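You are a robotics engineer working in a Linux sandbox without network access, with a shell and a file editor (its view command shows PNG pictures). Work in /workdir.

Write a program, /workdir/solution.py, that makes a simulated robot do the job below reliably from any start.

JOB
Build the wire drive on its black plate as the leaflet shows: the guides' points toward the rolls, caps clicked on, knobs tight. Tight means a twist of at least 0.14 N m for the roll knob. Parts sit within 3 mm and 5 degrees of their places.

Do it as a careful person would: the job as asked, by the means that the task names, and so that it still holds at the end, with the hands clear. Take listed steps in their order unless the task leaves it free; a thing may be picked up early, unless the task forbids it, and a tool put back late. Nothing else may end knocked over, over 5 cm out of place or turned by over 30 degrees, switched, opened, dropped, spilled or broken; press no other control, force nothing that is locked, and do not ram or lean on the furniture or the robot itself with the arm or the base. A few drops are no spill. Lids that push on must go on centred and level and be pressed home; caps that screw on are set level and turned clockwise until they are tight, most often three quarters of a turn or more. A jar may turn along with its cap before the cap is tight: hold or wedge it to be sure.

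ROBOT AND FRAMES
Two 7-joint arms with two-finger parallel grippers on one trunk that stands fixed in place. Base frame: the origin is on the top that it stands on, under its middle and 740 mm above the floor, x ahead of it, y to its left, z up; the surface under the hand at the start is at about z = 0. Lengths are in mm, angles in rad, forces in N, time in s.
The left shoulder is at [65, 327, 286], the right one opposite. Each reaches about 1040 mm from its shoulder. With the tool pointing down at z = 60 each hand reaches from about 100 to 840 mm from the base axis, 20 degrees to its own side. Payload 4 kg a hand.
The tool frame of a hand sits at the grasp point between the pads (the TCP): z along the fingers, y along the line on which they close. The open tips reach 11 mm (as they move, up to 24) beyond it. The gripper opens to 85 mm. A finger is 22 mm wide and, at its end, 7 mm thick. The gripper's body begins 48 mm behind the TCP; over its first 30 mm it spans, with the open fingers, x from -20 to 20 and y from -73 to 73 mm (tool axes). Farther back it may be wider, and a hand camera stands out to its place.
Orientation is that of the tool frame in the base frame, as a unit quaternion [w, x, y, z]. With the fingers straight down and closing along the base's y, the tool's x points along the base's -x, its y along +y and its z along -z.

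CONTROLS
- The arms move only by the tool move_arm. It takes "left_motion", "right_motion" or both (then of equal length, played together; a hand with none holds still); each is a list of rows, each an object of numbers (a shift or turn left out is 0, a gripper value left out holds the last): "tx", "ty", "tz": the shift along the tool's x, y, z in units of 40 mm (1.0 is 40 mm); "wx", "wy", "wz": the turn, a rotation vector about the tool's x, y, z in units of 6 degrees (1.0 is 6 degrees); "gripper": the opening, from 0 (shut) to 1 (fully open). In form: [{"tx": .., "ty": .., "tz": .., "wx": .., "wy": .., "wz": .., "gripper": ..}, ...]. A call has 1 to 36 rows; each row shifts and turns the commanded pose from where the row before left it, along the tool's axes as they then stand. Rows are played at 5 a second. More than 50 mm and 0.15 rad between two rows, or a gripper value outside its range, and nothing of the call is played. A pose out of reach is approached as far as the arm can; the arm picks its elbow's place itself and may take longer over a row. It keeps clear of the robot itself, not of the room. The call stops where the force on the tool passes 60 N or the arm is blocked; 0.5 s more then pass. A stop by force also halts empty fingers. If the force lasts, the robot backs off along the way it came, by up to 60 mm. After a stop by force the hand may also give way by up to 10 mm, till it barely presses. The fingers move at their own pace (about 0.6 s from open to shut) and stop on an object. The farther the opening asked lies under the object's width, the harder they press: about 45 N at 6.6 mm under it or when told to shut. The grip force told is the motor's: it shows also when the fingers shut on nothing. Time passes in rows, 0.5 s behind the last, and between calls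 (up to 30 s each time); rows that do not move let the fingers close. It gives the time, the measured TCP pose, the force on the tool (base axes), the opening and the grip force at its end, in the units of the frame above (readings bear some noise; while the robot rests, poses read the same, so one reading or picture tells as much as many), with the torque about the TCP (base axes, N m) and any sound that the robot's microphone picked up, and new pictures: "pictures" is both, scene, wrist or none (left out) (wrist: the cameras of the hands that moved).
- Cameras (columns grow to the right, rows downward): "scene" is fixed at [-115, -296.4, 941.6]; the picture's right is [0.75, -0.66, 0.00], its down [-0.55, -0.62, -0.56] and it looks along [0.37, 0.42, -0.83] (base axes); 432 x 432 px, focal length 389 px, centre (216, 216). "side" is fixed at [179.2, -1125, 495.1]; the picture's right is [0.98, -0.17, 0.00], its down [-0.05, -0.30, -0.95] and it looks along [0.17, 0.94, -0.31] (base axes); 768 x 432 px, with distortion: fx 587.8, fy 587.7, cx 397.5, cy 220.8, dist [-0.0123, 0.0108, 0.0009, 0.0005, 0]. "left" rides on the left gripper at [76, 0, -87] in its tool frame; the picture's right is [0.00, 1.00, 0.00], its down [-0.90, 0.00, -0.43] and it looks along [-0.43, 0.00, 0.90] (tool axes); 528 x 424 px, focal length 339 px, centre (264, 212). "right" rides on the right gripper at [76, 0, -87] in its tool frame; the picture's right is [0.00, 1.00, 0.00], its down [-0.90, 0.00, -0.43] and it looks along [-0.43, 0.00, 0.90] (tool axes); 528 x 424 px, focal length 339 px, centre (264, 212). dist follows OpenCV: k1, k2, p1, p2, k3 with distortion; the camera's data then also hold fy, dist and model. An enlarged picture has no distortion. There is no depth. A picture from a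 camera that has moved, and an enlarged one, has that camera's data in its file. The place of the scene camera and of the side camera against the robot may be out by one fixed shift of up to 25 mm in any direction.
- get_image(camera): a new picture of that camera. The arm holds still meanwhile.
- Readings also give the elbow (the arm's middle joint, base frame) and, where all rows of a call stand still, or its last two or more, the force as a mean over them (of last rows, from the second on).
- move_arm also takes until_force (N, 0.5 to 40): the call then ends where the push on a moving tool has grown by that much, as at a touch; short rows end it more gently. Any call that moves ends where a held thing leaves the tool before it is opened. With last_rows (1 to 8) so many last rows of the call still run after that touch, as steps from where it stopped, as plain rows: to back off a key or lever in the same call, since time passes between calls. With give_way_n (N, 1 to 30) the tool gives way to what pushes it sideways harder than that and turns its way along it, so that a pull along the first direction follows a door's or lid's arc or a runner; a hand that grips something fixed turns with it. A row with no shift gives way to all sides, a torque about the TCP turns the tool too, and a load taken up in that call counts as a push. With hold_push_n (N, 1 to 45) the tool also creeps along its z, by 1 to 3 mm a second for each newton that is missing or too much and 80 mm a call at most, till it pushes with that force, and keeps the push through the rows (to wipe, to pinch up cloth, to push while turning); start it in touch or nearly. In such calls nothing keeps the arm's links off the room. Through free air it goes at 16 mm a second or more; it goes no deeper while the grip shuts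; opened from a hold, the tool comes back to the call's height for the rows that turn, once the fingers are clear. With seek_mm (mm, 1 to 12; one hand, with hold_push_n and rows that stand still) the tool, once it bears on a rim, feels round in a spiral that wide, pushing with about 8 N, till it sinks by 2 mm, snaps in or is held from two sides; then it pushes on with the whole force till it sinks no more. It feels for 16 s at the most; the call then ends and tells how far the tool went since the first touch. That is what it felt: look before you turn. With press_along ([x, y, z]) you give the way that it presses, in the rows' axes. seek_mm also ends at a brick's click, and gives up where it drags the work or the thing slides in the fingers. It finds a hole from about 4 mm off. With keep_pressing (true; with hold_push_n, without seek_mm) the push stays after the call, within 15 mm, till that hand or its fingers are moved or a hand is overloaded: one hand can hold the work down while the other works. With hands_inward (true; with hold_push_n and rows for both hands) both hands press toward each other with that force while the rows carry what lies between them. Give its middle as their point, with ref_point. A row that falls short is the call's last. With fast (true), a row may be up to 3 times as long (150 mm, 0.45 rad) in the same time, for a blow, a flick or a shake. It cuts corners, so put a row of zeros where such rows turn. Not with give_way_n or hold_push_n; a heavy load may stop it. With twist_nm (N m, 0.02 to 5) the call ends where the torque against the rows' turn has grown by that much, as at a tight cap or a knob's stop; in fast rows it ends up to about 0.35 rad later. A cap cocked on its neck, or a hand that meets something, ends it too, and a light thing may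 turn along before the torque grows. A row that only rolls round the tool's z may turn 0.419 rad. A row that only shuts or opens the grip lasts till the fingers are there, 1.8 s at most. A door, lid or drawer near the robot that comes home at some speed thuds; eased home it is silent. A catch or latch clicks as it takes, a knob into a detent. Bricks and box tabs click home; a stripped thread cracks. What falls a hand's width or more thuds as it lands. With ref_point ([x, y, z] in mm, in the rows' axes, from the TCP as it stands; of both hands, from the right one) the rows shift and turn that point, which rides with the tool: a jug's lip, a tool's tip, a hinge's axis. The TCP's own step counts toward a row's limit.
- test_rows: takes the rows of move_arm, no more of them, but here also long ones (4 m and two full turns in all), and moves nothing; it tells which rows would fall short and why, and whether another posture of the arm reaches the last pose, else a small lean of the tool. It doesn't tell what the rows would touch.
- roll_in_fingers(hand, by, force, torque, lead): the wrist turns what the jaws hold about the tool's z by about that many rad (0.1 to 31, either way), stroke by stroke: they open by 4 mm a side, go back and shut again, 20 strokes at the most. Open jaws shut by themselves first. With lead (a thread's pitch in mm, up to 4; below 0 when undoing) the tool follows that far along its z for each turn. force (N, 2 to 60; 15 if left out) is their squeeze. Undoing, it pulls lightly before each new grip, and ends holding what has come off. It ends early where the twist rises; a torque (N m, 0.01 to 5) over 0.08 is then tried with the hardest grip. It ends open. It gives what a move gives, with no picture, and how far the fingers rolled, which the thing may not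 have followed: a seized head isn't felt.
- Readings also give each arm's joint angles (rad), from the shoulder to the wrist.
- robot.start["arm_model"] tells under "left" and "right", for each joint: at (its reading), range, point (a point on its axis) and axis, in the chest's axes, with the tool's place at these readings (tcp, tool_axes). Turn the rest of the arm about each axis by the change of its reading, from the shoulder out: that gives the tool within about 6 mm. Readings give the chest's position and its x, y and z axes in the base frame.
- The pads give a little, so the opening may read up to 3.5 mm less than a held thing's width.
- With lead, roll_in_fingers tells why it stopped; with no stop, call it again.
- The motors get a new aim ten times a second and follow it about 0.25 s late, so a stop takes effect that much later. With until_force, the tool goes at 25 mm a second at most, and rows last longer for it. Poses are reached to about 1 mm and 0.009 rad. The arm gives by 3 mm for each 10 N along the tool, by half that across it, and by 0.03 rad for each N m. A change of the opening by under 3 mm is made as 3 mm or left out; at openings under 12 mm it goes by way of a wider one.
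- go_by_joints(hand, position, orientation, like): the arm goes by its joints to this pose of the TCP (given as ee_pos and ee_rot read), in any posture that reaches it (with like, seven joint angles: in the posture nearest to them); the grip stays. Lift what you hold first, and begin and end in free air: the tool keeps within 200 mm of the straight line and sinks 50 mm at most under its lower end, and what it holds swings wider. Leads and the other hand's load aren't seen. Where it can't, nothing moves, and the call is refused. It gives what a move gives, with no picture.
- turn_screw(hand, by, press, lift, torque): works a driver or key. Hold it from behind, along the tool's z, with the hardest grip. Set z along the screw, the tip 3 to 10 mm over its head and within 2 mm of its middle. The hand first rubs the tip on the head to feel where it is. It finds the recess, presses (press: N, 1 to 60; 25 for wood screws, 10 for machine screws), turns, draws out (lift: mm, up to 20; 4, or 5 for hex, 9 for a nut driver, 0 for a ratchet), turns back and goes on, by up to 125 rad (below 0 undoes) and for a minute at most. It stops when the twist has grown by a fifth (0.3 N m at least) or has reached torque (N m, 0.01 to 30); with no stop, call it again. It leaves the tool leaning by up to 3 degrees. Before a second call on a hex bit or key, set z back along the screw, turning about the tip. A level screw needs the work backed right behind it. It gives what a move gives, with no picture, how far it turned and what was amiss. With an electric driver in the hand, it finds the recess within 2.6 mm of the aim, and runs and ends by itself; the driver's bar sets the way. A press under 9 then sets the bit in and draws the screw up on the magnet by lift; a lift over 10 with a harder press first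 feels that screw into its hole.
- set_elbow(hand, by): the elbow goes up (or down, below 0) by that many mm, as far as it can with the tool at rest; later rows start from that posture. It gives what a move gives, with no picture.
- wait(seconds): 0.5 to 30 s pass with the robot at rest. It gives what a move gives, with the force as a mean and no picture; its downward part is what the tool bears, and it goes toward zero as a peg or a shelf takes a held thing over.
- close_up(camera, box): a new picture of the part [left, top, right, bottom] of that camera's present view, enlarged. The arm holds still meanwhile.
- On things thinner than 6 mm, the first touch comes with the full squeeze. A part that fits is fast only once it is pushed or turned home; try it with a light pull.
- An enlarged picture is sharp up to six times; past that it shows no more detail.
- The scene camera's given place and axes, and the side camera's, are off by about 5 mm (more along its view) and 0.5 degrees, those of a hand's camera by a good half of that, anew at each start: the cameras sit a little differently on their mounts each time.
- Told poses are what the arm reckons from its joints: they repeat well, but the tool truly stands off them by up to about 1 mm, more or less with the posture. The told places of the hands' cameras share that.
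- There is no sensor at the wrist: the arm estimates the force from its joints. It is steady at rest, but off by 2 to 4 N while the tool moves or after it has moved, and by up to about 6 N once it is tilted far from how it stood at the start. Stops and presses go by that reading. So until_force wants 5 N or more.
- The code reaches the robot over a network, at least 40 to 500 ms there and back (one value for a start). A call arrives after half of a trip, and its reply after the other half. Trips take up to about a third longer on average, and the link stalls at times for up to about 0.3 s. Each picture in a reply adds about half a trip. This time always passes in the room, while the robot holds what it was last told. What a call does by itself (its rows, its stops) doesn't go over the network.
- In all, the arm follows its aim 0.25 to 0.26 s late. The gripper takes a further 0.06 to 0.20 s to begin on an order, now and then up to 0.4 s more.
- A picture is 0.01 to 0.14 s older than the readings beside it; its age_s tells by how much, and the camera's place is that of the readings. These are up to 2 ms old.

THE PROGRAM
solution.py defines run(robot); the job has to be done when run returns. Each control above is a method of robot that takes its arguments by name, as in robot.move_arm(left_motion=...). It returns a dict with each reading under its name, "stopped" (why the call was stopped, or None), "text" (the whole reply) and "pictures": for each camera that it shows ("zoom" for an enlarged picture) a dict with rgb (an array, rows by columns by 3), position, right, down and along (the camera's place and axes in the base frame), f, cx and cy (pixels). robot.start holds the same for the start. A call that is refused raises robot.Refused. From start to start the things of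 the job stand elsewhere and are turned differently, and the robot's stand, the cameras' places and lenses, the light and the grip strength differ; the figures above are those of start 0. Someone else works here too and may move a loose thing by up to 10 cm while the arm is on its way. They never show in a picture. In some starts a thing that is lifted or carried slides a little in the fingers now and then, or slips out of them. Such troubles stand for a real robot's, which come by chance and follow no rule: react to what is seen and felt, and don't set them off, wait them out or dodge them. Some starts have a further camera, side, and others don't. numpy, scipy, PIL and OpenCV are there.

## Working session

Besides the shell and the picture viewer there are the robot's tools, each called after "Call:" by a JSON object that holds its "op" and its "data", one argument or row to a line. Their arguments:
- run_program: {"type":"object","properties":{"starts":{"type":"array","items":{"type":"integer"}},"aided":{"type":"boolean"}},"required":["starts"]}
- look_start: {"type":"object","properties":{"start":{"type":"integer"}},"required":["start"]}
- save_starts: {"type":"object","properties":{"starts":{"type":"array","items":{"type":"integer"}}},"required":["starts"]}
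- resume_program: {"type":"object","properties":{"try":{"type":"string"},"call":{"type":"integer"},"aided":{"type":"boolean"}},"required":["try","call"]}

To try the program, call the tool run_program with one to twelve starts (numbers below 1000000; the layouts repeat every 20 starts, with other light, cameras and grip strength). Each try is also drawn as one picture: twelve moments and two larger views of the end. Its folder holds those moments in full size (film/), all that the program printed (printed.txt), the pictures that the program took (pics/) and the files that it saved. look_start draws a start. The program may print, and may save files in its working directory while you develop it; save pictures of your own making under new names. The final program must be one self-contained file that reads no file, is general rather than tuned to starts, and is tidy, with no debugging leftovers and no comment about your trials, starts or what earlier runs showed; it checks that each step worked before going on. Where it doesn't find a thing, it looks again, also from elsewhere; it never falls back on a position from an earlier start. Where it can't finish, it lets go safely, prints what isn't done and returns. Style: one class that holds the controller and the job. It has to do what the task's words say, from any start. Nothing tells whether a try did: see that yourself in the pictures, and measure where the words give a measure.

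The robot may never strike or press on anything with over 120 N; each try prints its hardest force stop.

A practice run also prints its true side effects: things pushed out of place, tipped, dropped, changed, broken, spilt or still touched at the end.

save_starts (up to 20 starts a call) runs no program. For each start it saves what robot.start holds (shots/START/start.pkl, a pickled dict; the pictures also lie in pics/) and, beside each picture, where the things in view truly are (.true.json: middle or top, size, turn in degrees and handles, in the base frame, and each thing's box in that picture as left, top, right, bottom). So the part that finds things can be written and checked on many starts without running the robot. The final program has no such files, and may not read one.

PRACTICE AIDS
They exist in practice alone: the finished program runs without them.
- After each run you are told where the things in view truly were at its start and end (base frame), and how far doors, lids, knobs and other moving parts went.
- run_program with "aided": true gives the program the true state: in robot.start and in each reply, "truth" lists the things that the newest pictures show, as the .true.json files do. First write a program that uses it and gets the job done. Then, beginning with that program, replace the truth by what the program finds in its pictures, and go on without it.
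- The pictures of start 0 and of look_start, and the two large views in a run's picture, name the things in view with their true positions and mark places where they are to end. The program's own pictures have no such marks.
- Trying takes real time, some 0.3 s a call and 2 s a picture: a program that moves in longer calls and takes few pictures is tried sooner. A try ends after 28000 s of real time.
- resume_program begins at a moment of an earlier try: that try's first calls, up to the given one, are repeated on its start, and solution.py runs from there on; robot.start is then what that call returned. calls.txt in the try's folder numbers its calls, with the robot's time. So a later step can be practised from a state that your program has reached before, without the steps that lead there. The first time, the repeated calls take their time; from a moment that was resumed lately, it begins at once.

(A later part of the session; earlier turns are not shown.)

```bash
cd /workdir; sed -n 300,600p src/c_job.py; cat dev/harness.py; cat /tmp/x2.py
```

```text
                    merit -= np.linalg.norm(wrist_of(hand, pose)[:2]) / 400 + 1.2 * (10 - play) + part.error / 10
                    merit -= min(abs(yaw - self.pose().yaw), 60) / 60 if hand == self.hand else 1
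                    if room > -2:
                        options.append(Grip(merit, part, hand, pose, width, width + play))
                    if room > 2:
                        break
        return options

    def inspect(self, part):
        """Measures the part under the hand; tells whether it is what it was taken for."""
        view = self.look()
        close = self.zoom(view, part.foot + KINDS[part.name].body[-1][1] / 2 * UP, 2 * KINDS[part.name].reach + 22)
        alike = [name for name in KINDS if KINDS[name].colour == KINDS[part.name].colour]
        share, name, pose = max(((share, name, pose) for name in alike
                                 for pose, share in [measure_standing(close, name, part.foot)]), key=lambda r: r[0])
        self.loose = [other for other in self.loose if np.linalg.norm(other.foot - part.foot) > 28]
        if share < 0.62:
            self.duds.append(part.foot)
            return False
        part.name, part.votes, part.error = name, Counter({name: 10}), 0.5
        part.foot, part.yaw = pose[:3] * [1, 1, 0], pose[3]
        self.loose.append(part)
        return True

    def best_grip(self, name):
        """The best grip on a part of this kind, or else on one that may have been mistaken for another."""
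        named = [part for part in self.loose if part.name == name]
        alike = [part for part in self.loose if part.yaw is None and KINDS[part.name].colour == KINDS[name].colour]
        return best_of(grip for part in named for grip in self.grips(part)) or \
            best_of(grip for part in alike for grip in self.grips(part))

    def approach(self, grip):
        """Brings the open hand over the part."""
        self.use(grip.hand)
        if abs(self.opening() - grip.opening) > 3:
            self.set_opening(grip.opening)
        if not self.travel(raised(grip.pose, HOVER)):
            self.barred.append(grip)
            raise RuntimeError(f"the {grip.hand} hand can't get to the {grip.part.name} that way")

    def pick(self, name, grip):
        """Takes a part of this kind from the table."""
        self.approach(grip)
        part = grip.part
        if not self.inspect(part) or part.name != name:
            raise RuntimeError(f"the {name} isn't where it was seen")
        grip = best_of(self.grips(part, [self.hand]))
        if grip is None:
            raise RuntimeError(f"the {self.hand} hand has no room round the {name}")
        self.approach(grip)
        self.glide(raised(grip.pose, 30))
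        if self.glide(grip.pose, until_force=12):
            self.set_opening(0)
            if -3.5 < self.opening() - grip.width < 2.5:
                at, axes = self.tool()
                foot = (part.foot - at) @ axes * [1, 0, 1]
                self.hold = Hold(name, foot, self.pose().lean, part.yaw - grip.pose.yaw, self.opening())
                self.forget(part)
        if not self.hold:
            self.set_opening(grip.opening)
        self.glide(raised(grip.pose, HOVER))
        if not self.hold:
            raise RuntimeError(f"the fingers missed the {name}")
        self.check_hold()

    def look_round(self):
        """Looks over the table round the hand, from as high as it comes on the spot."""
        at = self.pose().at
        poses = [self.view_pose(at * [1, 1, 0], 340, yaw, 25) for yaw in yaws_for(self.hand, at, 30)]
        poses = [pose for pose in poses if ease(self.hand, pose) > 20 and self.room([pose], self.opening()) > 25]
        if poses and self.travel(min(poses, key=lambda pose: abs(pose.yaw - self.pose().yaw))):
            self.look()

    def search(self, name):
        """Looks over the table again until a part of this kind can be gripped."""
        for spots, hand in itertools.product(SCANS, sorted(SIDES, key=lambda hand: hand != self.hand)):
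            for x, y, yaw in spots:
                self.use(hand)
                self.scan(x, SIDES[hand] * y, SIDES[hand] * yaw)
                if grip := self.best_grip(name):
                    return grip
        return None

    # ---- carrying

    def check_hold(self):
        if self.opening() < self.hold.width - 4:
            name, self.hold = self.hold.name, None
            raise RuntimeError(f"the {name} slipped out of the fingers")

    def carry(self, goal):
        arrived = self.travel(goal)
        self.check_hold()
        if not arrived:
            raise RuntimeError(f"the hand can't get there with the {self.hold.name}")

    def measure_hold(self, view):
        """Finds where the part sits in the fingers now."""
        hold, (at, axes), upright = self.hold, self.tool(), tool_axes(0, 0)
        radius, height = KINDS[hold.name].body[-1]
        middle = hold.foot + 0.6 * height * tool_axes(0, hold.lean)[2]
        close = reframed(self.zoom(view, at + axes @ middle, 2 * radius + 24), at, axes @ upright)
        pose, share = measure_held(close, hold.name, np.r_[upright @ hold.foot, hold.twist, 0, -hold.lean])
        if share < 0.5:
            raise RuntimeError(f"the {hold.name} doesn't show in the fingers as it should")
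        self.hold = hold._replace(foot=upright @ pose[:3], lean=-pose[5], twist=pose[3])

    def release(self):
        self.set_opening(self.hold.width + 8)
        self.hold = None

    def free_spot(self):
        """The nearest pose that stands the held part where an upright hand can take it again."""
        hold, now = self.hold, self.pose()
        spots = np.array([(x, y, 0.0) for x in range(140, 540, 20) for y in range(-480, 500, 20)])
        spots = spots[self.distances(spots + 5 * UP) > KINDS[hold.name].reach + 28]
        for spot in sorted(spots, key=lambda spot: np.linalg.norm(spot - now.at)):
            if 290 < np.linalg.norm((spot - SHOULDER[self.hand])[:2]) < 600 and self.distances(spot[None] + 100 * UP) > 75:
                for yaw in sorted(yaws_for(self.hand, spot, 30), key=lambda yaw: abs(yaw - now.yaw)):
                    pose = carry_pose(hold, spot, yaw)
                    if ease(self.hand, pose) > 25 and self.room([pose, raised(pose, HOVER)], hold.width + 8) > 8:
                        return spot, pose
        raise RuntimeError(f"there is no free spot for the {hold.name}")

    def put_down(self):
        """Stands the held part on the table."""
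        spot, pose = self.free_spot()
        self.carry(raised(pose, HOVER))
        self.measure_hold(self.look())
        spot, pose = self.free_spot()
        self.carry(raised(pose, HOVER))
        self.glide(raised(pose, 14))
        self.glide(raised(pose, -3), until_force=6)
        name = self.hold.name
        self.release()
        self.loose.append(SimpleNamespace(name=name, votes=Counter({name: 1}), foot=spot, error=3.0, yaw=None))
        self.glide(raised(pose, HOVER))

    # ---- fitting

    def seats(self, place):
        """The hand's poses that have the held part home in its place, the best one first."""
        foot, period = placed(self.plate, place[2:5]), KINDS[place.kind].period
        first = self.plate[3] + (place.facing - self.hold.twist if period else 0)
        options = []
        for yaw in yaws_for(self.hand, foot, period or 15, first):
            pose = carry_pose(self.hold, foot, yaw)
            slack = min(ease(self.hand, pose), ease(self.hand, raised(pose, HOVER)))
            room = self.room([raised(pose, z) for z in (0, 10, 25)], self.hold.width + 8)
            if slack > 0 and room > 0:
                options.append((min(room, 5) + min(slack, 80) / 20 - abs(yaw - self.pose().yaw) / 150, pose))
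        return [pose for _, pose in sorted(options, key=lambda option: -option[0])]

    def locate_plate(self, view):
        """The plate's frame as this very view has it."""
        state, share = fit_edges([view], plate_edges, self.plate, [1, 1, 0, 0.3], (2, 1.2, 0.9), 0.2)
        return state[:4] if share > 0.35 else self.plate

    def line_up(self, place):
        """Brings the held part over its place and looks at both; gives the hand's pose for home."""
        seats = self.seats(place)
        if not seats:
            raise RuntimeError(f"the hand can't reach the place of the {place.name}")
        self.carry(raised(seats[0], 58 - place.z))
        view = self.look()
        self.measure_hold(view)
        plate, yaw = self.locate_plate(view), seats[0].yaw
        if KINDS[place.kind].period:
            yaw += wrapped(plate[3] + place.facing - self.hold.twist - yaw, KINDS[place.kind].period)
        return carry_pose(self.hold, placed(plate, place[2:5]), yaw)

    def push_home(self, home, place):
        """Lowers the part and presses it down, feeling for the hole if need be; tells whether it went in."""
        for gap in (9, 4):
            self.glide(raised(home, place.entry - place.z + gap))
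        self.check_hold()
        self.sounds = ""
        self.glide(raised(home, -1), until_force=8)
        force = {"cap": 18, "knob": 6}.get(place.kind, 12)
        down = home.at[2] + 2 + (THREAD if place.kind == "knob" else 0)
        if self.pose().at[2] > down + 2:
            self.play([{"tz": 0}] * 4, hold_push_n=max(force, 10), seek_mm=4)
        self.play([{"tz": 0}] * 8, hold_push_n=force)
        self.check_hold()
        return self.pose().at[2] < down

    def press_on(self, place):
        """Presses a cap from above with the shut fingers, until it clicks."""
        top = placed(self.plate, place[2:5]) + KINDS[place.kind].body[-1][1] * UP
        pose = grip_pose(top, 0, self.pose().yaw, 0)
        self.glide(raised(pose, 8))
        self.set_opening(0)
        self.glide(pose, until_force=8)
        self.play([{"tz": 0}] * 8, hold_push_n=40)
        self.glide(raised(pose, 8))
        self.set_opening(35)

    def screw_down(self):
        """Turns the knob until it is tight."""
        self.hold = None
        for _ in range(6):
            self.reading = self.robot.roll_in_fingers(hand=self.hand, by=25, force=15, torque=TIGHT, lead=PITCH)
            if self.reading["stopped"]:
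                return

    def confirm(self, place):
        """Tells whether a picture shows the part home in its place."""
        foot, (radius, height) = placed(self.plate, place[2:5]), KINDS[place.kind].body[-1]
        close = self.zoom(self.look(), foot + 0.6 * height * UP, 2 * radius + 30)
        pose, share = fit_part(close, place.kind, np.r_[foot, self.plate[3] + place.facing, 0, 0], [1, 1, 1, 3, 0, 0])
        return share > 0.5 and np.linalg.norm(pose[:3] - foot) < 2.5

    def fit(self, place):
        """Puts the held part into its place."""
        for _ in range(3):
            home = self.line_up(place)
            if self.push_home(home, place):
                break
            self.glide(raised(self.pose(), 58 - place.z))
        else:
            raise RuntimeError(f"the {place.name} doesn't go in")
        if place.kind == "knob":
            self.screw_down()
        else:
            self.release()
        if place.kind == "cap" and "snap" not in self.sounds:
            self.press_on(place)
        self.built.append(place)
        self.glide(raised(self.pose(), 62 - place.z))
        self.confirm(place)

    def install(self, place):
        """Fetches and fits one part, starting over where something goes wrong; tells whether it is in."""
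        for _ in range(8):
            grip = self.best_grip(place.kind) or self.search(place.kind)
            if grip is None:
                print(f"No {place.kind} is to be seen within reach.")
                return False
            try:
                self.pick(place.kind, grip)
                if abs(self.hold.lean) > 6:
                    self.put_down()
                    continue
                self.fit(place)
                return True
            except RuntimeError as trouble:
                print(f"Starting over with the {place.name}: {trouble}.")
                self.recover()
        return False

    def recover(self):
        if self.hold:
            self.glide(lifted(self.hand, self.pose(), 150))
            self.put_down()
        else:
            self.look_round()

    def build(self):
        try:
            self.survey()
            for place in PLACES:
                if not self.install(place):
                    break
        except (RuntimeError, self.robot.Refused) as trouble:
            print(f"Stopped: {trouble}.")
        if len(self.built) < len(PLACES):
            print("Not fitted:", ", ".join(place.name for place in PLACES if place not in self.built))
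        self.park()


def run(robot):
    WireDriveBuilder(robot).build()


# ---- DEV HARNESS
import pickle as _pk, time as _tm, traceback as _tb, os as _os
np.set_printoptions(suppress=True, precision=2, linewidth=200)
_LOG = []; _REC = []; _FITS = []; _ST = dict(depth=0, n=0, t=0.0)
def _log(*a): _LOG.append(f"{_ST['n']:4d} {_ST['t']:6.1f} " + '  ' * _ST['depth'] + ' '.join(_fmt(x) for x in a))
def _fmt(x):
    if isinstance(x, Place): return x.name
    if isinstance(x, Pose): return f"P({x.at[0]:.1f},{x.at[1]:.1f},{x.at[2]:.1f},y{x.yaw:.1f},l{x.lean:.1f})"
    if isinstance(x, Grip): return f'G({x.merit:.1f},{_fmt(x.part)},{x.hand},{_fmt(x.pose)},{x.width},{x.opening})'
    if isinstance(x, Hold): return f"H({x.name},{x.foot},l{x.lean:.1f},t{x.twist:.1f},w{x.width})"
    if isinstance(x, SimpleNamespace): return 'view' if hasattr(x, 'rgb') else f"<{x.name} {x.foot[:2].round(1)}>"
    if isinstance(x, (float, np.floating)): return f"{x:.2f}"
    if isinstance(x, (list, tuple)): return '[' + ' '.join(_fmt(y) for y in x[:20]) + ']'
    return str(x)
class _Spy:
    def __init__(s, r): s._r = r; s.start = r.start; s.Refused = r.Refused; _REC.append(('start', {}, _pack(r.start)))
    def __getattr__(s, name):
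        def call(**kw):
            try: rep = getattr(s._r, name)(**kw)
            except s.Refused as e:
                _REC.append((name, kw, str(e))); _log('REFUSED', name, e); raise
            _ST['n'] += 1; _ST['t'] = rep.get('t', _ST['t']); _REC.append((name, kw, _pack(rep)))
            h = kw.get('hand') or kw.get('camera') or ('left' if 'left_motion' in kw else 'right')
            if h + '_ee_pos' in rep:
                o = {k: v for k, v in kw.items() if not k.endswith('motion') and k != 'hand'}
                rows = kw.get(h + '_motion', [])
                extra = {k: v for k, v in rep.items() if not k.startswith(('left_', 'right_', 'chest', 'left joints', 'right joints', 'stopped in')) and k not in ('text', 't', 'pictures', 'truth') and v is not None}
                _log('>', name[:4], h[0], len(rows), '' if name == 'go_by_joints' else o or '', str(rep[h + '_ee_pos']).replace(',', ''), 'F', str(rep[h + '_wrist_force']).replace(',', ''), 'w', str(rep[h + '_width']), 'j', ' '.join(f'{x:.1f}' for x in rep[h + '_joint angles']), {k: (v[:70] if isinstance(v, str) else v) for k, v in extra.items()} or '')
                if name == 'roll_in_fingers' or 'seek_mm' in kw: _log('  TEXT', [l for l in rep['text'].split('\n') if not l.startswith(('left_', 'right_', 'chest', 'left joints', 'right joints'))])
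            elif name == 'test_rows': _log('> test', rep['text'][:200])
            else: _log('>', name)
            return rep
        return call
def _pack(rep):
    rep = dict(rep)
    rep['pictures'] = {k: {**p, 'rgb': cv2.imencode('.png', p['rgb'], [cv2.IMWRITE_PNG_COMPRESSION, 1])[1]} for k, p in (rep.get('pictures') or {}).items()}
    return rep
def _wrap(name, after=None):
    f = getattr(WireDriveBuilder, name)
    def g(self, *a, **k):
        _log(name.upper(), *a); _ST['depth'] += 1
        try:
            r = f(self, *a, **k)
            if after: _log('=', after(self, r))
            return r
        except RuntimeError as e:
            _log('!!', e); raise
        finally: _ST['depth'] -= 1
    setattr(WireDriveBuilder, name, g)
for _n, _a in dict(survey=lambda s, r: [s.plate, s.leaflet, s.loose], calibrate=lambda s, r: [s.plate, s.mount[s.hand][:3], s.mount[s.hand][3:] * 1000],
                   pick=lambda s, r: s.hold, inspect=lambda s, r: r, press_on=None, search=lambda s, r: s.loose, travel=None, look_round=None,
                   measure_hold=lambda s, r: s.hold, locate_plate=lambda s, r: r - s.plate, fit=None, push_home=lambda s, r: r, line_up=lambda s, r: r, screw_down=None, put_down=None,
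                   install=None, recover=None, confirm=lambda s, r: r, right_part=None, turn_over=None, forget=None).items():
    if hasattr(WireDriveBuilder, _n): _wrap(_n, _a)
_fit_edges = fit_edges
def fit_edges(views, model, guess, spread, reaches, blur):
    state, share = _fit_edges(views, model, guess, spread, reaches, blur)
    name = model.args[0] if hasattr(model, 'args') else 'plate'
    _log('fit_edges', name, state[:6], 'd', state[:len(guess)][:6] - np.array(guess)[:6], 'share', share)
    _FITS.append(dict(n=_ST['n'], name=name, views=views, state=state, share=share, guess=guess, spread=spread))
    return state, share
def run(robot):
    t0 = _tm.process_time()
    try:
        b = WireDriveBuilder(_Spy(robot)); globals()['_B'] = b
        exec(globals().get('_MAIN', 'b.build()'))
    except Exception:
        _LOG.append(_tb.format_exc()); print(_tb.format_exc()[-600:])
    if not globals().get('_REPLAY'):
        open('log.txt', 'w').write('\n'.join(_LOG) + '\n'); _pk.dump(_REC, open('rec.pkl', 'wb'))
    print('calls', _ST['n'], 't', _ST['t'], 'cpu', round(_tm.process_time() - t0), 'troubles', [l.split('!!')[1] for l in _LOG if '!!' in l][:8])
def _trial(b, place, off, res):
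    home = b.line_up(place)
    start = raised(home, 14 + 3); start = start._replace(at=start.at + turned('z', home.yaw) @ [off, 0, 0])
    b.glide(raised(start, 5)); b.glide(start)
    path = [raised(start, -0.8 * k) for k in range(1, 24)]
    b.follow(path, until_force=5)
    Z = lambda: b.pose().at[2] - home.at[2]
    zs = [Z()]; t0 = b.reading['t']
    if Z() > 2:
        b.play([{"tz": 0}] * 4, hold_push_n=8, seek_mm=2.5); zs.append(Z())
    for k in range(2):
      if Z() > 2:
        middle = b.hold.foot + 6.5 * tool_axes(0, b.hold.lean)[2]
        b.play([{"wy": 0.2 * s} for s in [1] * 6 + [-1] * 12 + [1] * 6 + [0] * 3], hold_push_n=8, ref_point=middle.tolist()); zs.append(Z())
    t1 = b.reading['t'] - t0
    d = (b.pose().at - home.at) @ turned('z', home.yaw); z2 = Z()
    hold = b.hold
    b.release()
    b.glide(raised(b.pose(), 62 - place.z - z2))
    foot = placed(b.plate, place[2:5])
    close = b.zoom(b.look(), foot + 8 * UP, 70)
    pose, share = fit_part(close, place.kind, np.r_[foot, 0, 0, 0], [1, 1, 1, 3, 0, 0])
    ok = share > 0.7 and abs(pose[2] - foot[2]) < 1.5
    res.append(f"{off} z {np.round(zs,1)} d {d[0]:.1f},{d[1]:.1f} t {t1:.0f} sh {share:.2f} {'ok' if ok else 'BAD'}")
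    _log('TRIAL', res[-1])
    z = 0 if ok else 8
    g = grip_pose(foot + (z + 3.5) * UP, 40, home.yaw, 0)
    for _ in range(3):
        b.glide(raised(g, 20)); b.glide(g, until_force=10); b.set_opening(0)
        at, axes = b.tool()
        b.hold = Hold(place.kind, (foot + z * UP - at) @ axes * [1, 0, 1], b.pose().lean, 0, b.opening())
        if b.follow([raised(b.pose(), 2 * k) for k in range(1, 10)]): break
        b.set_opening(48)
    b.glide(raised(g, 50))
_MAIN = '''
b.survey(); res=[]
b.install(PLACES[3])
place = PLACES[5]
for _ in range(4):
    try:
        b.pick(place.kind, b.best_grip(place.kind) or b.search(place.kind))
        if abs(b.hold.lean) > 6: b.put_down(); continue
        break
    except RuntimeError: b.recover()
try:
    for k in range(22):
        _trial(b, place, [0.9,-0.9][k%2], res)
except RuntimeError as e: res.append('END '+str(e))
open('trials.txt','w').write(place.kind+'\\n'+'\\n'.join(res)+'\\n')
'''
```

View /workdir/start0/pics/000_scene.png

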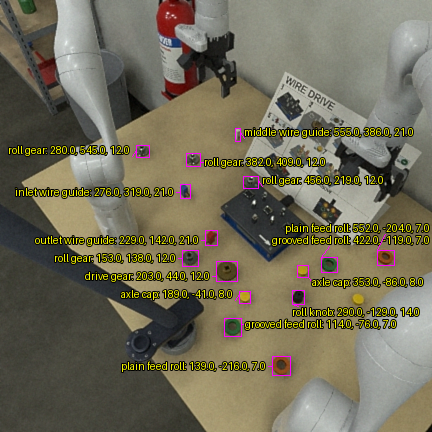

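```bash
cd /workdir; ls runs; ls runs/015_start5 runs/015_start5/film | head -50; cat dev/replay.py; cat dev/vis.py; cat dev/pushes.py
```

```text
002_start0
003_start0
004_start0
005_start0
006_start0
007_start0
008_start19
009_start19
010_start0
011_start0
012_start0
013_start1
013_start2
013_start3
013_start4
014_start4
015_start10
015_start11
015_start12
015_start13
015_start14
015_start15
015_start16
015_start5
015_start6
015_start7
015_start8
015_start9
016_start13
016_start14
016_start15
016_start5
016_start6
016_start9
017_start15
017_start5
017_start6
017_start9
runs/015_start5:
calls.txt
film
film.png
log.txt
pics
printed.txt
rec.pkl
solution.py

runs/015_start5/film:
00_0s.png
01_37s.png
02_62s.png
03_102s.png
04_144s.png
05_207s.png
06_259s.png
07_361s.png
08_510s.png
09_713s.png
10_835s.png
11_1040s.png
"""python -i / exec: replay(run_dir) runs the present source against recorded replies"""
import sys,pickle,json,time,glob,os; sys.path.insert(0,'/workdir/dev')
import cv2, numpy as np
class End(BaseException): pass
class Refused(Exception): pass
def unpack(rep):
    rep=dict(rep); rep['pictures']={k:{**p,'rgb':cv2.imdecode(p['rgb'],1)} for k,p in rep['pictures'].items()}; return rep
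class Fake:
    Refused=Refused
    def __init__(s,rec,upto): s.rec=rec; s.i=0; s.upto=upto; s.start=unpack(rec[0][2])
    def __getattr__(s,name):
        def call(**kw):
            s.i+=1
            if s.i>=len(s.rec) or s.i>s.upto: raise End('end')
            n,k,rep=s.rec[s.i]
            if n!=name or set(k)!=set(kw): raise End(f'diverged at {s.i}: {n} {list(k)} vs {name} {list(kw)}')
            if isinstance(rep,str): raise Refused(rep)
            return unpack(rep)
        return call
def replay(d,upto=1e9,own=True):
    d=d if os.path.isdir(str(d)) else glob.glob(f'/workdir/runs/{int(d):03d}_*')[0]
    src=open(d+'/solution.py').read() if own else ''.join(open('/workdir/'+f).read() for f in('src/a_head.py','src/b_vision.py','src/c_job.py','dev/harness.py'))
    G={'_REPLAY':True,'__name__':'sol'}; exec(compile(src,'sol','exec'),G); G['_pack']=lambda r:None
    try: G['run'](Fake(pickle.load(open(d+'/rec.pkl','rb')),upto))
    except End as e: print('replay:',e)
    return G
def views_of(run,upto=1e9):
    """replays and gives every view that went into take_stock, with the builder's state then"""
    d=run if os.path.isdir(str(run)) else glob.glob(f'/workdir/runs/{int(run):03d}_*')[0]
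    G={'_REPLAY':True,'__name__':'sol'}; exec(compile(open(d+'/solution.py').read(),'sol','exec'),G); G['_pack']=lambda r:None
    out=[]; C=G['WireDriveBuilder']; f=C.take_stock
    def g(self,view):
        f(self,view); out.append(dict(n=G['_ST']['n'],view={k:v for k,v in vars(view).items() if k not in('colours','hidden')},plate=self.plate.copy(),leaflet=self.leaflet.copy(),built=len(self.built),held=self.hold is not None,hand=self.hand,cal=bool(self.mount[self.hand].any())))
    C.take_stock=g
    import io,contextlib
    with contextlib.redirect_stdout(io.StringIO()):
        try: G['run'](Fake(pickle.load(open(d+'/rec.pkl','rb')),upto))
        except End: pass
    return out,G
def fits_of(d,upto=1e9):
    import io,contextlib
    d=d if os.path.isdir(str(d)) else '/workdir/runs/'+d
    with contextlib.redirect_stdout(io.StringIO()): G=replay(d,upto)
    out=[]
    for f in G['_FITS']:
        f=dict(f); f['views']=[{k:v for k,v in vars(x).items() if k not in('colours','hidden')} for x in f['views']]; out.append(f)
    return out
if __name__=='__main__':
    for d in sys.argv[1:]: pickle.dump([f for f in fits_of(d)],open(f'/workdir/data/fits_{d}.pkl','wb'))
import sys,pickle,json,time,glob,os; sys.path.insert(0,'/workdir/dev')
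from functools import partial
exec(open('/workdir/src/a_head.py').read()+open('/workdir/src/b_vision.py').read())
from mont import montage
np.set_printoptions(suppress=True,precision=2,linewidth=170)
CAMERA_AT, CAMERA_PITCH = np.array([76.4, 0.0, -86.8]), 25.45
NAME={'plain feed roll':'plain roll','grooved feed roll':'grooved roll','inlet wire guide':'inlet guide','middle wire guide':'middle guide','outlet wire guide':'outlet guide','axle cap':'cap','roll knob':'knob','drive gear':'drive gear','roll gear':'roll gear'}
def load(f): return pickle.load(open(f,'rb'))
def mk(p,opening=85,mount=np.zeros(6)):
    U,_,V=np.linalg.svd(np.array([p['right'],p['down'],p['along']],float).T)
    v=SimpleNamespace(rgb=p['rgb'],origin=np.array(p['position'],float),axes=U@V,f=p['f'],centre=np.array([p['cx'],p['cy']]))
    cam=turned('y',-CAMERA_PITCH)@turned('z',90); R=v.axes@cam.T; at=v.origin-R@CAMERA_AT
    v=remounted(v,np.array(mount,float))
    v.fingers=shadow_of(v,*[b@R.T+at for b in finger_solids(opening)]); v.colours=colour_masks(v); v.hidden=v.fingers.copy()
    return v
def paint(v):
    o=np.zeros_like(v.rgb)
    for k,c in dict(table=(90,110,130),brass=(0,120,180),grey=(200,200,200),green=(0,255,0),blue=(255,0,0),red=(0,0,255),orange=(0,128,255),yellow=(0,255,255)).items(): o[getattr(v.colours,k)]=c
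    o[v.hidden]//=2
    return o
def truth(s): return [(NAME[t['name']],np.array([*t['centre'][:2],0.]),t['yaw']) for t in json.load(open(f'/workdir/shots/{s%20}/pics/000_scene.true.json'))['things']]
def overlay(v,model,pose,mount=None):
    o=np.ascontiguousarray(v.rgb[...,::-1]).copy()
    if mount is not None: v=remounted(v,mount)
    px,_=traced(v,edge_points(v,model,pose),pose)
    for p in px:
        if abs(p).max()<5000: cv2.circle(o,tuple(np.round((p-.5)*8).astype(int)),10,(255,0,255),-1,cv2.LINE_AA,3)
    return o
def outline(im,mask,c=(0,255,0)):
    im=np.ascontiguousarray(im).copy()
    cv2.drawContours(im,cv2.findContours(mask.astype(np.uint8),cv2.RETR_LIST,cv2.CHAIN_APPROX_NONE)[0],-1,c,1); return im
import re,sys,glob,numpy as np
np.set_printoptions(suppress=True,precision=1,linewidth=200,sign=' ',floatmode='fixed')
pat=sys.argv[1]; only=len(sys.argv)>3
tot=0;seek=0
for f in sorted(glob.glob(f'/workdir/runs/{sys.argv[2]}*/log.txt')):
    L=open(f).read().split('\n')
    for i,l in enumerate(L):
        m=re.search(r'PUSH_HOME P\(([-0-9.]+),([-0-9.]+),([-0-9.]+),y([-0-9.]+),l([-0-9.]+)\) (.*)',l)
        if m and re.search(pat,m[6]):
            h=np.array([float(m[k]) for k in (1,2,3)]); yaw=np.radians(float(m[4])); R=np.array([[np.cos(yaw),-np.sin(yaw),0],[np.sin(yaw),np.cos(yaw),0],[0,0,1]])
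            out=[];j=i+1;sk=False
            while not re.search(r'\d +(= |!!)',L[j]):
                p=re.search(r'> move (\w) \d+ (\{.*?\})? ?\[([-0-9. ]+)\] F \[([-0-9. ]+)\]',L[j])
                if p:
                    d=(np.array(p[3].split(),float)-h)@R; tag='S' if p[2] and 'seek' in p[2] else 'U' if p[2] and 'until' in p[2] else 'H' if p[2] else ''
                    sk|=tag=='S'
                    out.append(f"{tag}{d[0]:.1f},{d[1]:.1f},{d[2]:.1f}"+('!' if 'stopped' in L[j] else '')+(f" f{float(p[4].split()[2]):.0f}" if tag=='U' else ''))
                j+=1
            tot+=1; seek+=sk
            if sk or not only: print(f.split('/')[-2][4:].replace('start','s'),l.split()[0],m[6][:12],' | '.join(out),L[j].split()[-1][0])
print(seek,'of',tot)
```

```bash
cd /workdir; python3 dev/pushes.py 'cap' 015 | cut -c1-170 | head -30; python3 dev/pushes.py 'knob' 015 | cut -c1-170| head -20; python3 dev/pushes.py 'guide' 015 | cut -c1-170 | head -30; python3 dev/pushes.py 'gear$' 015 x | cut -c1-200
```

```text
s10 336 left cap 0.6,0.1,17.9 | -0.7,-0.5,13.1 | U0.5,0.1,1.3 f5 | H0.1,0.2,0.3 T
s10 359 right cap -0.1,-0.2,17.5 | -0.1,-0.5,13.5 | U0.4,-0.0,1.4 f6 | H0.0,0.1,0.2 T
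s10 379 drive gear's -0.0,-0.4,18.0 | 0.1,0.4,13.3 | U-0.1,-0.3,1.2 f6 | H0.0,-0.1,0.2 T
s11 377 left cap 0.2,0.3,18.4 | -0.0,-0.6,12.6 | U0.0,0.4,1.3 f6 | H0.4,0.1,0.4 T
s11 396 right cap 0.7,-0.2,18.1 | -0.8,0.7,12.2 | U0.4,0.2,1.4 f4 | H0.2,0.3,0.2 T
s11 415 drive gear's -0.5,0.3,17.2 | 0.3,0.2,13.7 | U-0.1,0.0,1.5! f2 | H0.2,-0.4,0.3 T
s12 340 left cap -0.3,-0.0,17.5 | 0.2,-0.1,13.3 | U-0.7,-0.2,1.1 f6 | H-0.4,-0.4,0.1 T
s12 359 right cap -0.0,0.1,17.9 | -0.3,0.2,13.4 | U-0.5,-0.5,1.4 f4 | H-0.3,-0.3,0.1 T
s12 382 drive gear's 0.4,-0.1,17.7 | -0.4,-0.8,12.9 | U0.2,0.3,1.1 f4 | H-0.3,-0.1,0.0 T
s13 320 left cap -0.0,0.1,17.6 | -0.2,0.1,13.1 | U0.3,-0.1,1.5! f1 | H0.3,0.7,0.5 T
s13 343 right cap 0.1,-0.0,18.0 | -0.9,-0.1,13.6 | U0.4,0.2,1.0 f4 | H0.5,0.4,0.0 T
s13 378 drive gear's -0.2,0.4,17.8 | -0.3,0.1,13.2 | U0.1,-0.2,1.3 f5 | H-0.1,0.2,0.4 T
s14 444 left cap -0.1,-0.2,18.0 | 0.0,0.0,13.3 | U0.1,0.7,1.7! f2 | H0.6,0.4,0.3 T
s14 464 right cap 0.1,-0.1,17.6 | -0.5,0.6,13.2 | U1.0,0.0,0.5 f5 | H1.0,-0.1,0.4 T
s14 487 drive gear's 0.3,-0.5,18.4 | -0.3,-0.2,12.6 | U-0.2,0.2,1.4 f5 | H0.3,0.5,0.2 T
s16 331 left cap 0.0,0.7,17.8 | -0.2,-0.5,13.3 | U-0.1,-0.2,1.4! f1 | H0.2,-0.5,0.0 T
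s16 354 right cap -0.4,0.1,18.3 | 0.1,-0.0,12.9 | U-0.0,0.4,1.5! f1 | H0.0,0.1,0.2 T
s16 389 drive gear's -0.3,0.0,17.7 | 0.1,0.2,12.8 | U-0.4,0.1,1.3! f1 | H0.1,0.1,-0.1 T
s5 362 left cap -0.6,-0.4,17.9 | -0.4,-0.0,13.3 | U-0.4,-0.5,1.3 f7 | H-0.5,-0.7,0.0 T
s5 381 right cap -0.3,0.3,17.9 | -0.4,0.2,13.0 | U-0.1,-0.8,1.7 f6 | H0.2,-0.4,0.3 T
s5 420 drive gear's -0.2,-0.1,17.8 | -0.3,0.1,13.6 | U0.4,0.2,0.1! f-2 | H0.1,0.3,-1.8 T
s7 339 left cap 0.4,0.3,17.8 | -0.3,-0.1,13.8 | U-0.1,0.7,1.2 f8 | H0.5,0.7,0.1 T
s7 362 right cap -0.8,0.1,17.8 | -0.0,-0.6,13.5 | U-0.9,-0.6,1.4! f1 | H-0.6,-0.6,0.4 T
s7 381 drive gear's -0.2,-0.3,18.4 | -0.5,0.3,12.7 | U0.3,-0.1,1.4! f0 | H0.1,0.0,0.0 T
s8 360 left cap 0.3,-0.2,18.0 | 0.2,0.3,12.6 | U0.3,0.3,1.4! f2 | H0.4,-0.1,-0.1 T
s8 379 right cap 0.0,-0.4,18.4 | -0.1,0.1,13.2 | U-0.3,0.7,1.3 f7 | H-0.5,0.2,0.2 T
s8 398 drive gear's 0.2,0.1,18.3 | 0.0,0.4,13.0 | U0.1,0.1,1.4 f4 | H0.2,0.7,0.3 T
0 of 27
s10 398 left knob -0.3,0.4,20.8 | 0.2,-0.6,16.3 | U-0.6,0.1,6.1! f1 | H-0.6,0.1,6.1 T
s10 422 right knob -0.1,-0.8,20.6 | 0.3,-0.2,16.3 | U-0.2,0.3,6.3! f1 | H-0.1,0.3,6.3 T
s11 434 left knob 0.8,-0.1,20.5 | -0.7,-0.4,16.1 | U-0.2,0.0,6.0! f1 | H-0.2,0.0,6.0 T
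s11 455 right knob -0.6,-0.5,20.8 | 0.2,0.2,15.9 | U0.0,-0.2,6.4! f2 | H0.0,-0.2,6.4 T
s12 401 left knob -0.8,0.0,21.3 | 0.3,0.3,16.4 | U-0.1,-0.1,10.8! f-1 | S-0.7,0.4,6.6! | H-0.7,0.3,6.5 T
s12 428 right knob -0.0,-0.3,20.8 | -0.1,-0.5,16.1 | U0.0,0.4,6.2! f2 | H0.0,0.4,6.1 T
s13 397 left knob 0.2,0.1,20.8 | -0.0,-0.4,16.2 | U0.1,0.2,6.3! f-0 | H0.1,0.2,6.3 T
s13 421 right knob 0.0,-0.1,21.7 | -0.4,0.5,15.5 | U-0.1,0.5,6.2! f-0 | H-0.1,0.5,6.1 T
s14 506 left knob 0.1,0.5,20.5 | -0.1,-0.5,16.2 | U-0.3,0.4,6.4! f0 | H-0.3,0.4,6.4 T
s14 527 right knob 0.7,-0.2,20.9 | -0.7,0.1,15.8 | U-0.3,0.4,6.3! f0 | H-0.3,0.4,6.3 T
s16 408 left knob -0.2,0.1,21.2 | -0.4,0.0,16.0 | U0.0,-0.4,6.2! f1 | H0.0,-0.4,6.2 T
s16 432 right knob 0.3,-0.3,21.1 | -0.4,0.0,16.1 | U-0.1,-0.5,6.3! f-0 | H-0.1,-0.5,6.3 T
s5 442 left knob -0.1,-0.4,20.7 | 0.3,0.3,15.6 | U-0.2,-0.2,6.2! f3 | H-0.2,-0.2,6.2 T
s5 463 right knob -0.2,0.5,21.0 | 0.0,-0.6,15.7 | U0.8,0.0,6.5! f2 | H0.8,0.0,6.4 T
s7 400 left knob -0.8,-0.2,21.3 | 0.1,0.6,15.1 | U-0.3,-0.1,6.0! f2 | H-0.3,-0.1,6.0 T
s7 440 right knob -0.1,0.1,21.2 | -0.4,0.3,15.4 | U0.0,0.4,6.2! f2 | H-0.1,0.5,6.2 T
s8 417 left knob 0.0,-0.1,21.3 | -0.0,0.1,16.2 | U0.1,-0.2,6.0! f1 | H0.0,-0.1,6.0 T
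s8 453 right knob -0.3,-0.1,20.6 | 0.5,0.2,15.4 | U-0.0,-0.1,6.3! f0 | H-0.0,-0.1,6.3 T
1 of 18
s10 260 inlet guide 0.1,-0.2,22.9 | -0.3,0.0,18.2 | U0.2,-0.0,-0.6 f2 | H0.5,-0.1,-0.8 T
s10 296 middle guide 0.0,0.1,23.7 | -0.2,-0.2,17.5 | U-0.0,-0.1,0.1 f1 | H-0.1,-0.3,0.0 T
s10 316 outlet guide -0.3,0.0,23.1 | 0.2,-0.2,17.8 | U0.3,-0.1,-0.2! f2 | H0.3,-0.3,-0.3 T
s11 290 inlet guide 0.3,-0.1,23.7 | -0.0,-0.5,17.4 | U-0.4,-0.2,-0.4 f2 | H-0.6,0.1,-0.6 T
s11 336 middle guide -0.3,0.3,22.8 | 0.8,-0.5,18.1 | U0.2,-0.1,0.1 f5 | H0.1,-0.3,0.0 T
s11 357 outlet guide -0.2,0.1,23.3 | -0.2,-0.1,18.5 | U0.6,0.5,-0.7 f4 | H0.7,0.5,-0.9 T
s12 280 inlet guide 0.3,-0.5,22.6 | -0.5,0.4,18.5 | U-0.3,-0.3,0.2 f4 | H-0.4,-0.1,0.1 T
s12 300 middle guide 0.3,0.0,22.4 | -0.3,0.2,17.8 | U0.0,-0.2,0.0 f2 | H-0.2,0.1,-0.2 T
s12 320 outlet guide 0.2,0.0,22.2 | -0.4,-0.2,18.4 | U0.3,-0.2,-0.4 f-0 | H-0.1,-0.5,-0.6 T
s13 258 inlet guide -0.1,0.2,23.0 | 0.3,0.5,18.1 | U0.3,0.1,0.0! f1 | H0.2,-0.2,-0.2 T
s13 277 middle guide 0.4,0.5,22.7 | -0.4,0.1,18.1 | U0.1,0.2,-0.2 f2 | H-0.1,0.1,-0.3 T
s13 300 outlet guide 0.1,-0.6,22.7 | -0.1,0.3,18.3 | U-0.5,0.3,0.0 f2 | H-0.2,0.0,-0.1 T
s14 312 inlet guide 0.3,0.4,22.8 | -0.2,0.3,18.2 | U0.4,0.3,0.1! f2 | H0.7,0.5,0.0 T
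s14 403 middle guide -0.4,-0.1,22.8 | 0.0,-0.2,17.7 | U0.3,0.1,0.3! f1 | H0.1,0.4,0.1 T
s14 424 outlet guide 0.1,-0.6,23.4 | 0.3,0.3,18.1 | U0.4,0.6,0.1! f-1 | H0.2,0.6,-0.1 T
s16 267 inlet guide -0.0,-0.7,23.0 | -0.7,-0.2,17.6 | U-0.2,0.2,0.1! f2 | H-0.5,0.5,0.0 T
s16 288 middle guide 0.4,0.6,23.4 | 0.3,-0.9,17.6 | U0.0,0.3,-0.3 f2 | H0.0,0.6,-0.4 T
s16 308 outlet guide 0.0,0.7,22.8 | 0.5,-0.1,17.9 | U-0.0,-0.1,0.3 f-1 | H0.3,0.1,0.1 T
s5 301 inlet guide -0.2,-0.4,23.3 | 0.5,0.3,17.9 | U0.1,-0.4,0.1 f5 | H-0.0,-0.5,0.0 T
s5 322 middle guide -0.1,-0.3,23.1 | 0.1,-0.2,18.0 | U0.1,-0.2,0.1 f4 | H-0.0,-0.4,0.0 T
s5 342 outlet guide 0.4,-0.5,23.0 | 0.2,-0.2,18.3 | U0.0,-0.2,-0.2 f4 | H-0.1,-0.4,-0.3 T
s7 264 inlet guide -0.6,-0.4,23.2 | 0.2,0.2,18.3 | U0.2,0.1,-0.1 f5 | H-0.1,0.3,-0.2 T
s7 299 middle guide 0.0,0.3,22.8 | 0.6,-0.2,17.7 | U-0.4,0.4,0.1 f3 | H-0.6,0.6,-0.1 T
s7 319 outlet guide -0.2,0.1,23.4 | -0.4,0.2,18.0 | U0.3,-0.1,-0.1 f5 | H0.1,0.1,-0.2 T
s8 256 inlet guide 0.8,0.6,23.1 | -0.0,-1.2,18.0 | U-0.2,0.5,-0.3 f2 | H-0.3,0.4,-0.5 T
s8 300 middle guide 0.2,-0.2,22.8 | -0.2,0.3,18.5 | U-0.2,-0.1,0.2 f3 | H-0.3,-0.3,0.1 T
s8 339 outlet guide -0.2,0.2,23.0 | -0.1,0.7,17.8 | U-0.2,-0.1,0.3! f1 | H0.0,0.4,0.2 T
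0 of 27
s6 175 back right g -0.0,0.5,42.1 | -0.2,0.3,37.5 | U0.8,-0.4,23.9! f-3 | S-0.3,1.0,-1.8 | H-0.3,1.0,-1.8 T
1 of 60
```

```bash
cd /workdir; grep -n -A14 'SCREW_DOWN' runs/015_start5/log.txt | cut -c1-330 | head -24; cat runs/015_start5/printed.txt | head -30; grep -h "left the tool\|lost\|slip" runs/01[3-7]*/log.txt | cut -c1-260 | head
```

```text
948: 446  651.8     SCREW_DOWN
949- 447  713.4       > roll l 0 {'by': 25, 'force': 15, 'torque': 0.22, 'lead': 1.0} [322.9 25.5 119.7] F [-1.2 0.3 0.7] w 37.6 j 0.1 0.8 -1.2 1.9 0.9 1.1 3.0 {'fingers rolled': 14.661, 'strokes': 6}
950- 447  713.4         TEXT [t: 713.4 fingers rolled: 14.661 strokes: 6]
951- 448  785.0       > roll l 0 {'by': 25, 'force': 15, 'torque': 0.22, 'lead': 1.0} [323.0 25.1 119.4] F [-0.8 0.3 2.5] w 37.6 j 0.1 0.9 -1.2 1.9 0.9 1.1 3.0 {'fingers rolled': 15.708, 'strokes': 6}
952- 448  785.0         TEXT [t: 785.0 fingers rolled: 15.708 strokes: 6]
953- 449  835.0       > roll l 0 {'by': 25, 'force': 15, 'torque': 0.22, 'lead': 1.0} [323.0 25.5 118.2] F [-2.4 -0.4 0.4] w 37.6 j 0.6 0.5 -0.4 1.9 0.3 0.8 0.4 {'stopped': 'the twist at the wrist rose to the torque asked for', 'fingers rolled': 6.964, 'strokes': 5}
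954- 449  835.0         TEXT [t: 835.0 fingers rolled: 6.964 strokes: 5 stopped: the twist at the wrist rose to the torque asked for]
955- 450  836.2     > move l 3  [323.2 25.4 156.3] F [-1.7 -0.1 2.0] w 37.6 j 0.5 0.5 -0.5 1.9 0.3 0.9 0.5 
956- 450  836.2     CONFIRM left knob
957- 451  836.2       > get_image
958- 452  836.2       > close_up
959- 452  836.2       fit_edges knob [323.4   25.36  74.26 -89.99   0.     0.  ] d [-0.09  0.36  0.26  0.    0.    0.  ] share 0.92
960- 452  836.2       = True
961- 452  836.2 INSTALL right knob
962- 452  836.2   PICK knob G(19.0,<knob [ 254.7 -270.5]>,left,P(254.7,-270.5,40.5,y90.0,l0.0),25,35)
--
1000: 467  857.6     SCREW_DOWN
1001- 468  919.8       > roll l 0 {'by': 25, 'force': 15, 'torque': 0.22, 'lead': 1.0} [323.2 -44.5 119.8] F [-0.4 0.2 1.3] w 37.6 j 0.3 0.9 -1.2 1.7 0.9 1.2 3.0 {'fingers rolled': 15.708, 'strokes': 6}
1002- 468  919.8         TEXT [t: 919.8 fingers rolled: 15.708 strokes: 6]
1003- 469  991.8       > roll l 0 {'by': 25, 'force': 15, 'torque': 0.22, 'lead': 1.0} [323.0 -43.9 119.3] F [-1.0 -0.3 1.7] w 37.6 j 0.3 0.9 -1.2 1.7 0.9 1.1 3.0 {'fingers rolled': 15.708, 'strokes': 6}
1004- 469  991.8         TEXT [t: 991.8 fingers rolled: 15.708 strokes: 6]
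1005- 470 1031.2       > roll l 0 {'by': 25, 'force': 15, 'torque': 0.22, 'lead': 1.0} [323.6 -44.5 118.3] F [-1.5 0.6 1.8] w 37.6 j 0.4 0.8 -0.9 1.7 0.7 1.0 2.1 {'stopped': 'the twist at the wrist rose to the torque asked for', 'fingers rolled': 6.283, 'strokes': 4}
1006- 470 1031.2         TEXT [t: 1031.2 fingers rolled: 6.283 strokes: 4 stopped: the twist at the wrist rose to the torque asked for]
1007- 471 1032.3     > move l 3  [323.1 -43.9 156.2] F [-0.6 0.1 0.6] w 37.6 j 0.4 0.7 -1.0 1.7 0.7 1.1 2.2 
Starting over with the front right gear: the fingers missed the roll gear.
calls 475 t 1039.9 cpu 28 troubles [' the fingers missed the roll gear']
 101  175.9       > move r 4  [467.5 144.1 106.9] F [-0.3 0.5 0.3] w 0.0 j 0.9 0.9 0.0 1.1 -0.0 1.2 -0.6 {'stopped': 'stopped in row 4 (right hand): the held thing left the tool; the comma'}
 102  178.5       !! the roll gear slipped out of the fingers
 102  178.5     !! the roll gear slipped out of the fingers
 101  163.9     > move l 4  [474.9 434.9 105.9] F [-1.3 0.1 -0.5] w 0.0 j -0.2 0.5 0.1 1.9 -0.1 0.7 2.1 {'stopped': 'stopped in row 4 (left hand): the held thing left the tool; the comman'}
 101  163.9     !! the roll gear slipped out of the fingers
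 220  403.8     > move l 4  [283.1 -369.0 97.0] F [0.6 0.7 1.5] w 17.6 j 1.3 1.1 0.2 0.8 -0.2 1.1 0.2 {'stopped': 'stopped in row 4 (left hand): the held thing left the tool; the comman'}
 220  403.8     !! the plain roll slipped out of the fingers
 252  430.7 > move l 11  [414.9 25.5 103.3] F [-0.7 -0.3 -0.8] w 18.7 j 0.7 0.6 0.0 1.7 -0.0 0.8 -0.7 {'stopped': 'stopped in row 10 (left hand): the held thing left the tool; the comma'}
 254  433.8   !! the plain roll slipped out of the fingers
 128  219.4 > move r 11  [414.3 25.6 104.5] F [-0.4 -0.1 -2.0] w 7.7 j 1.0 0.7 0.3 1.6 -0.3 0.9 -1.6 {'stopped': 'stopped in row 6 (right hand): the held thing left the tool; the comma'}
```

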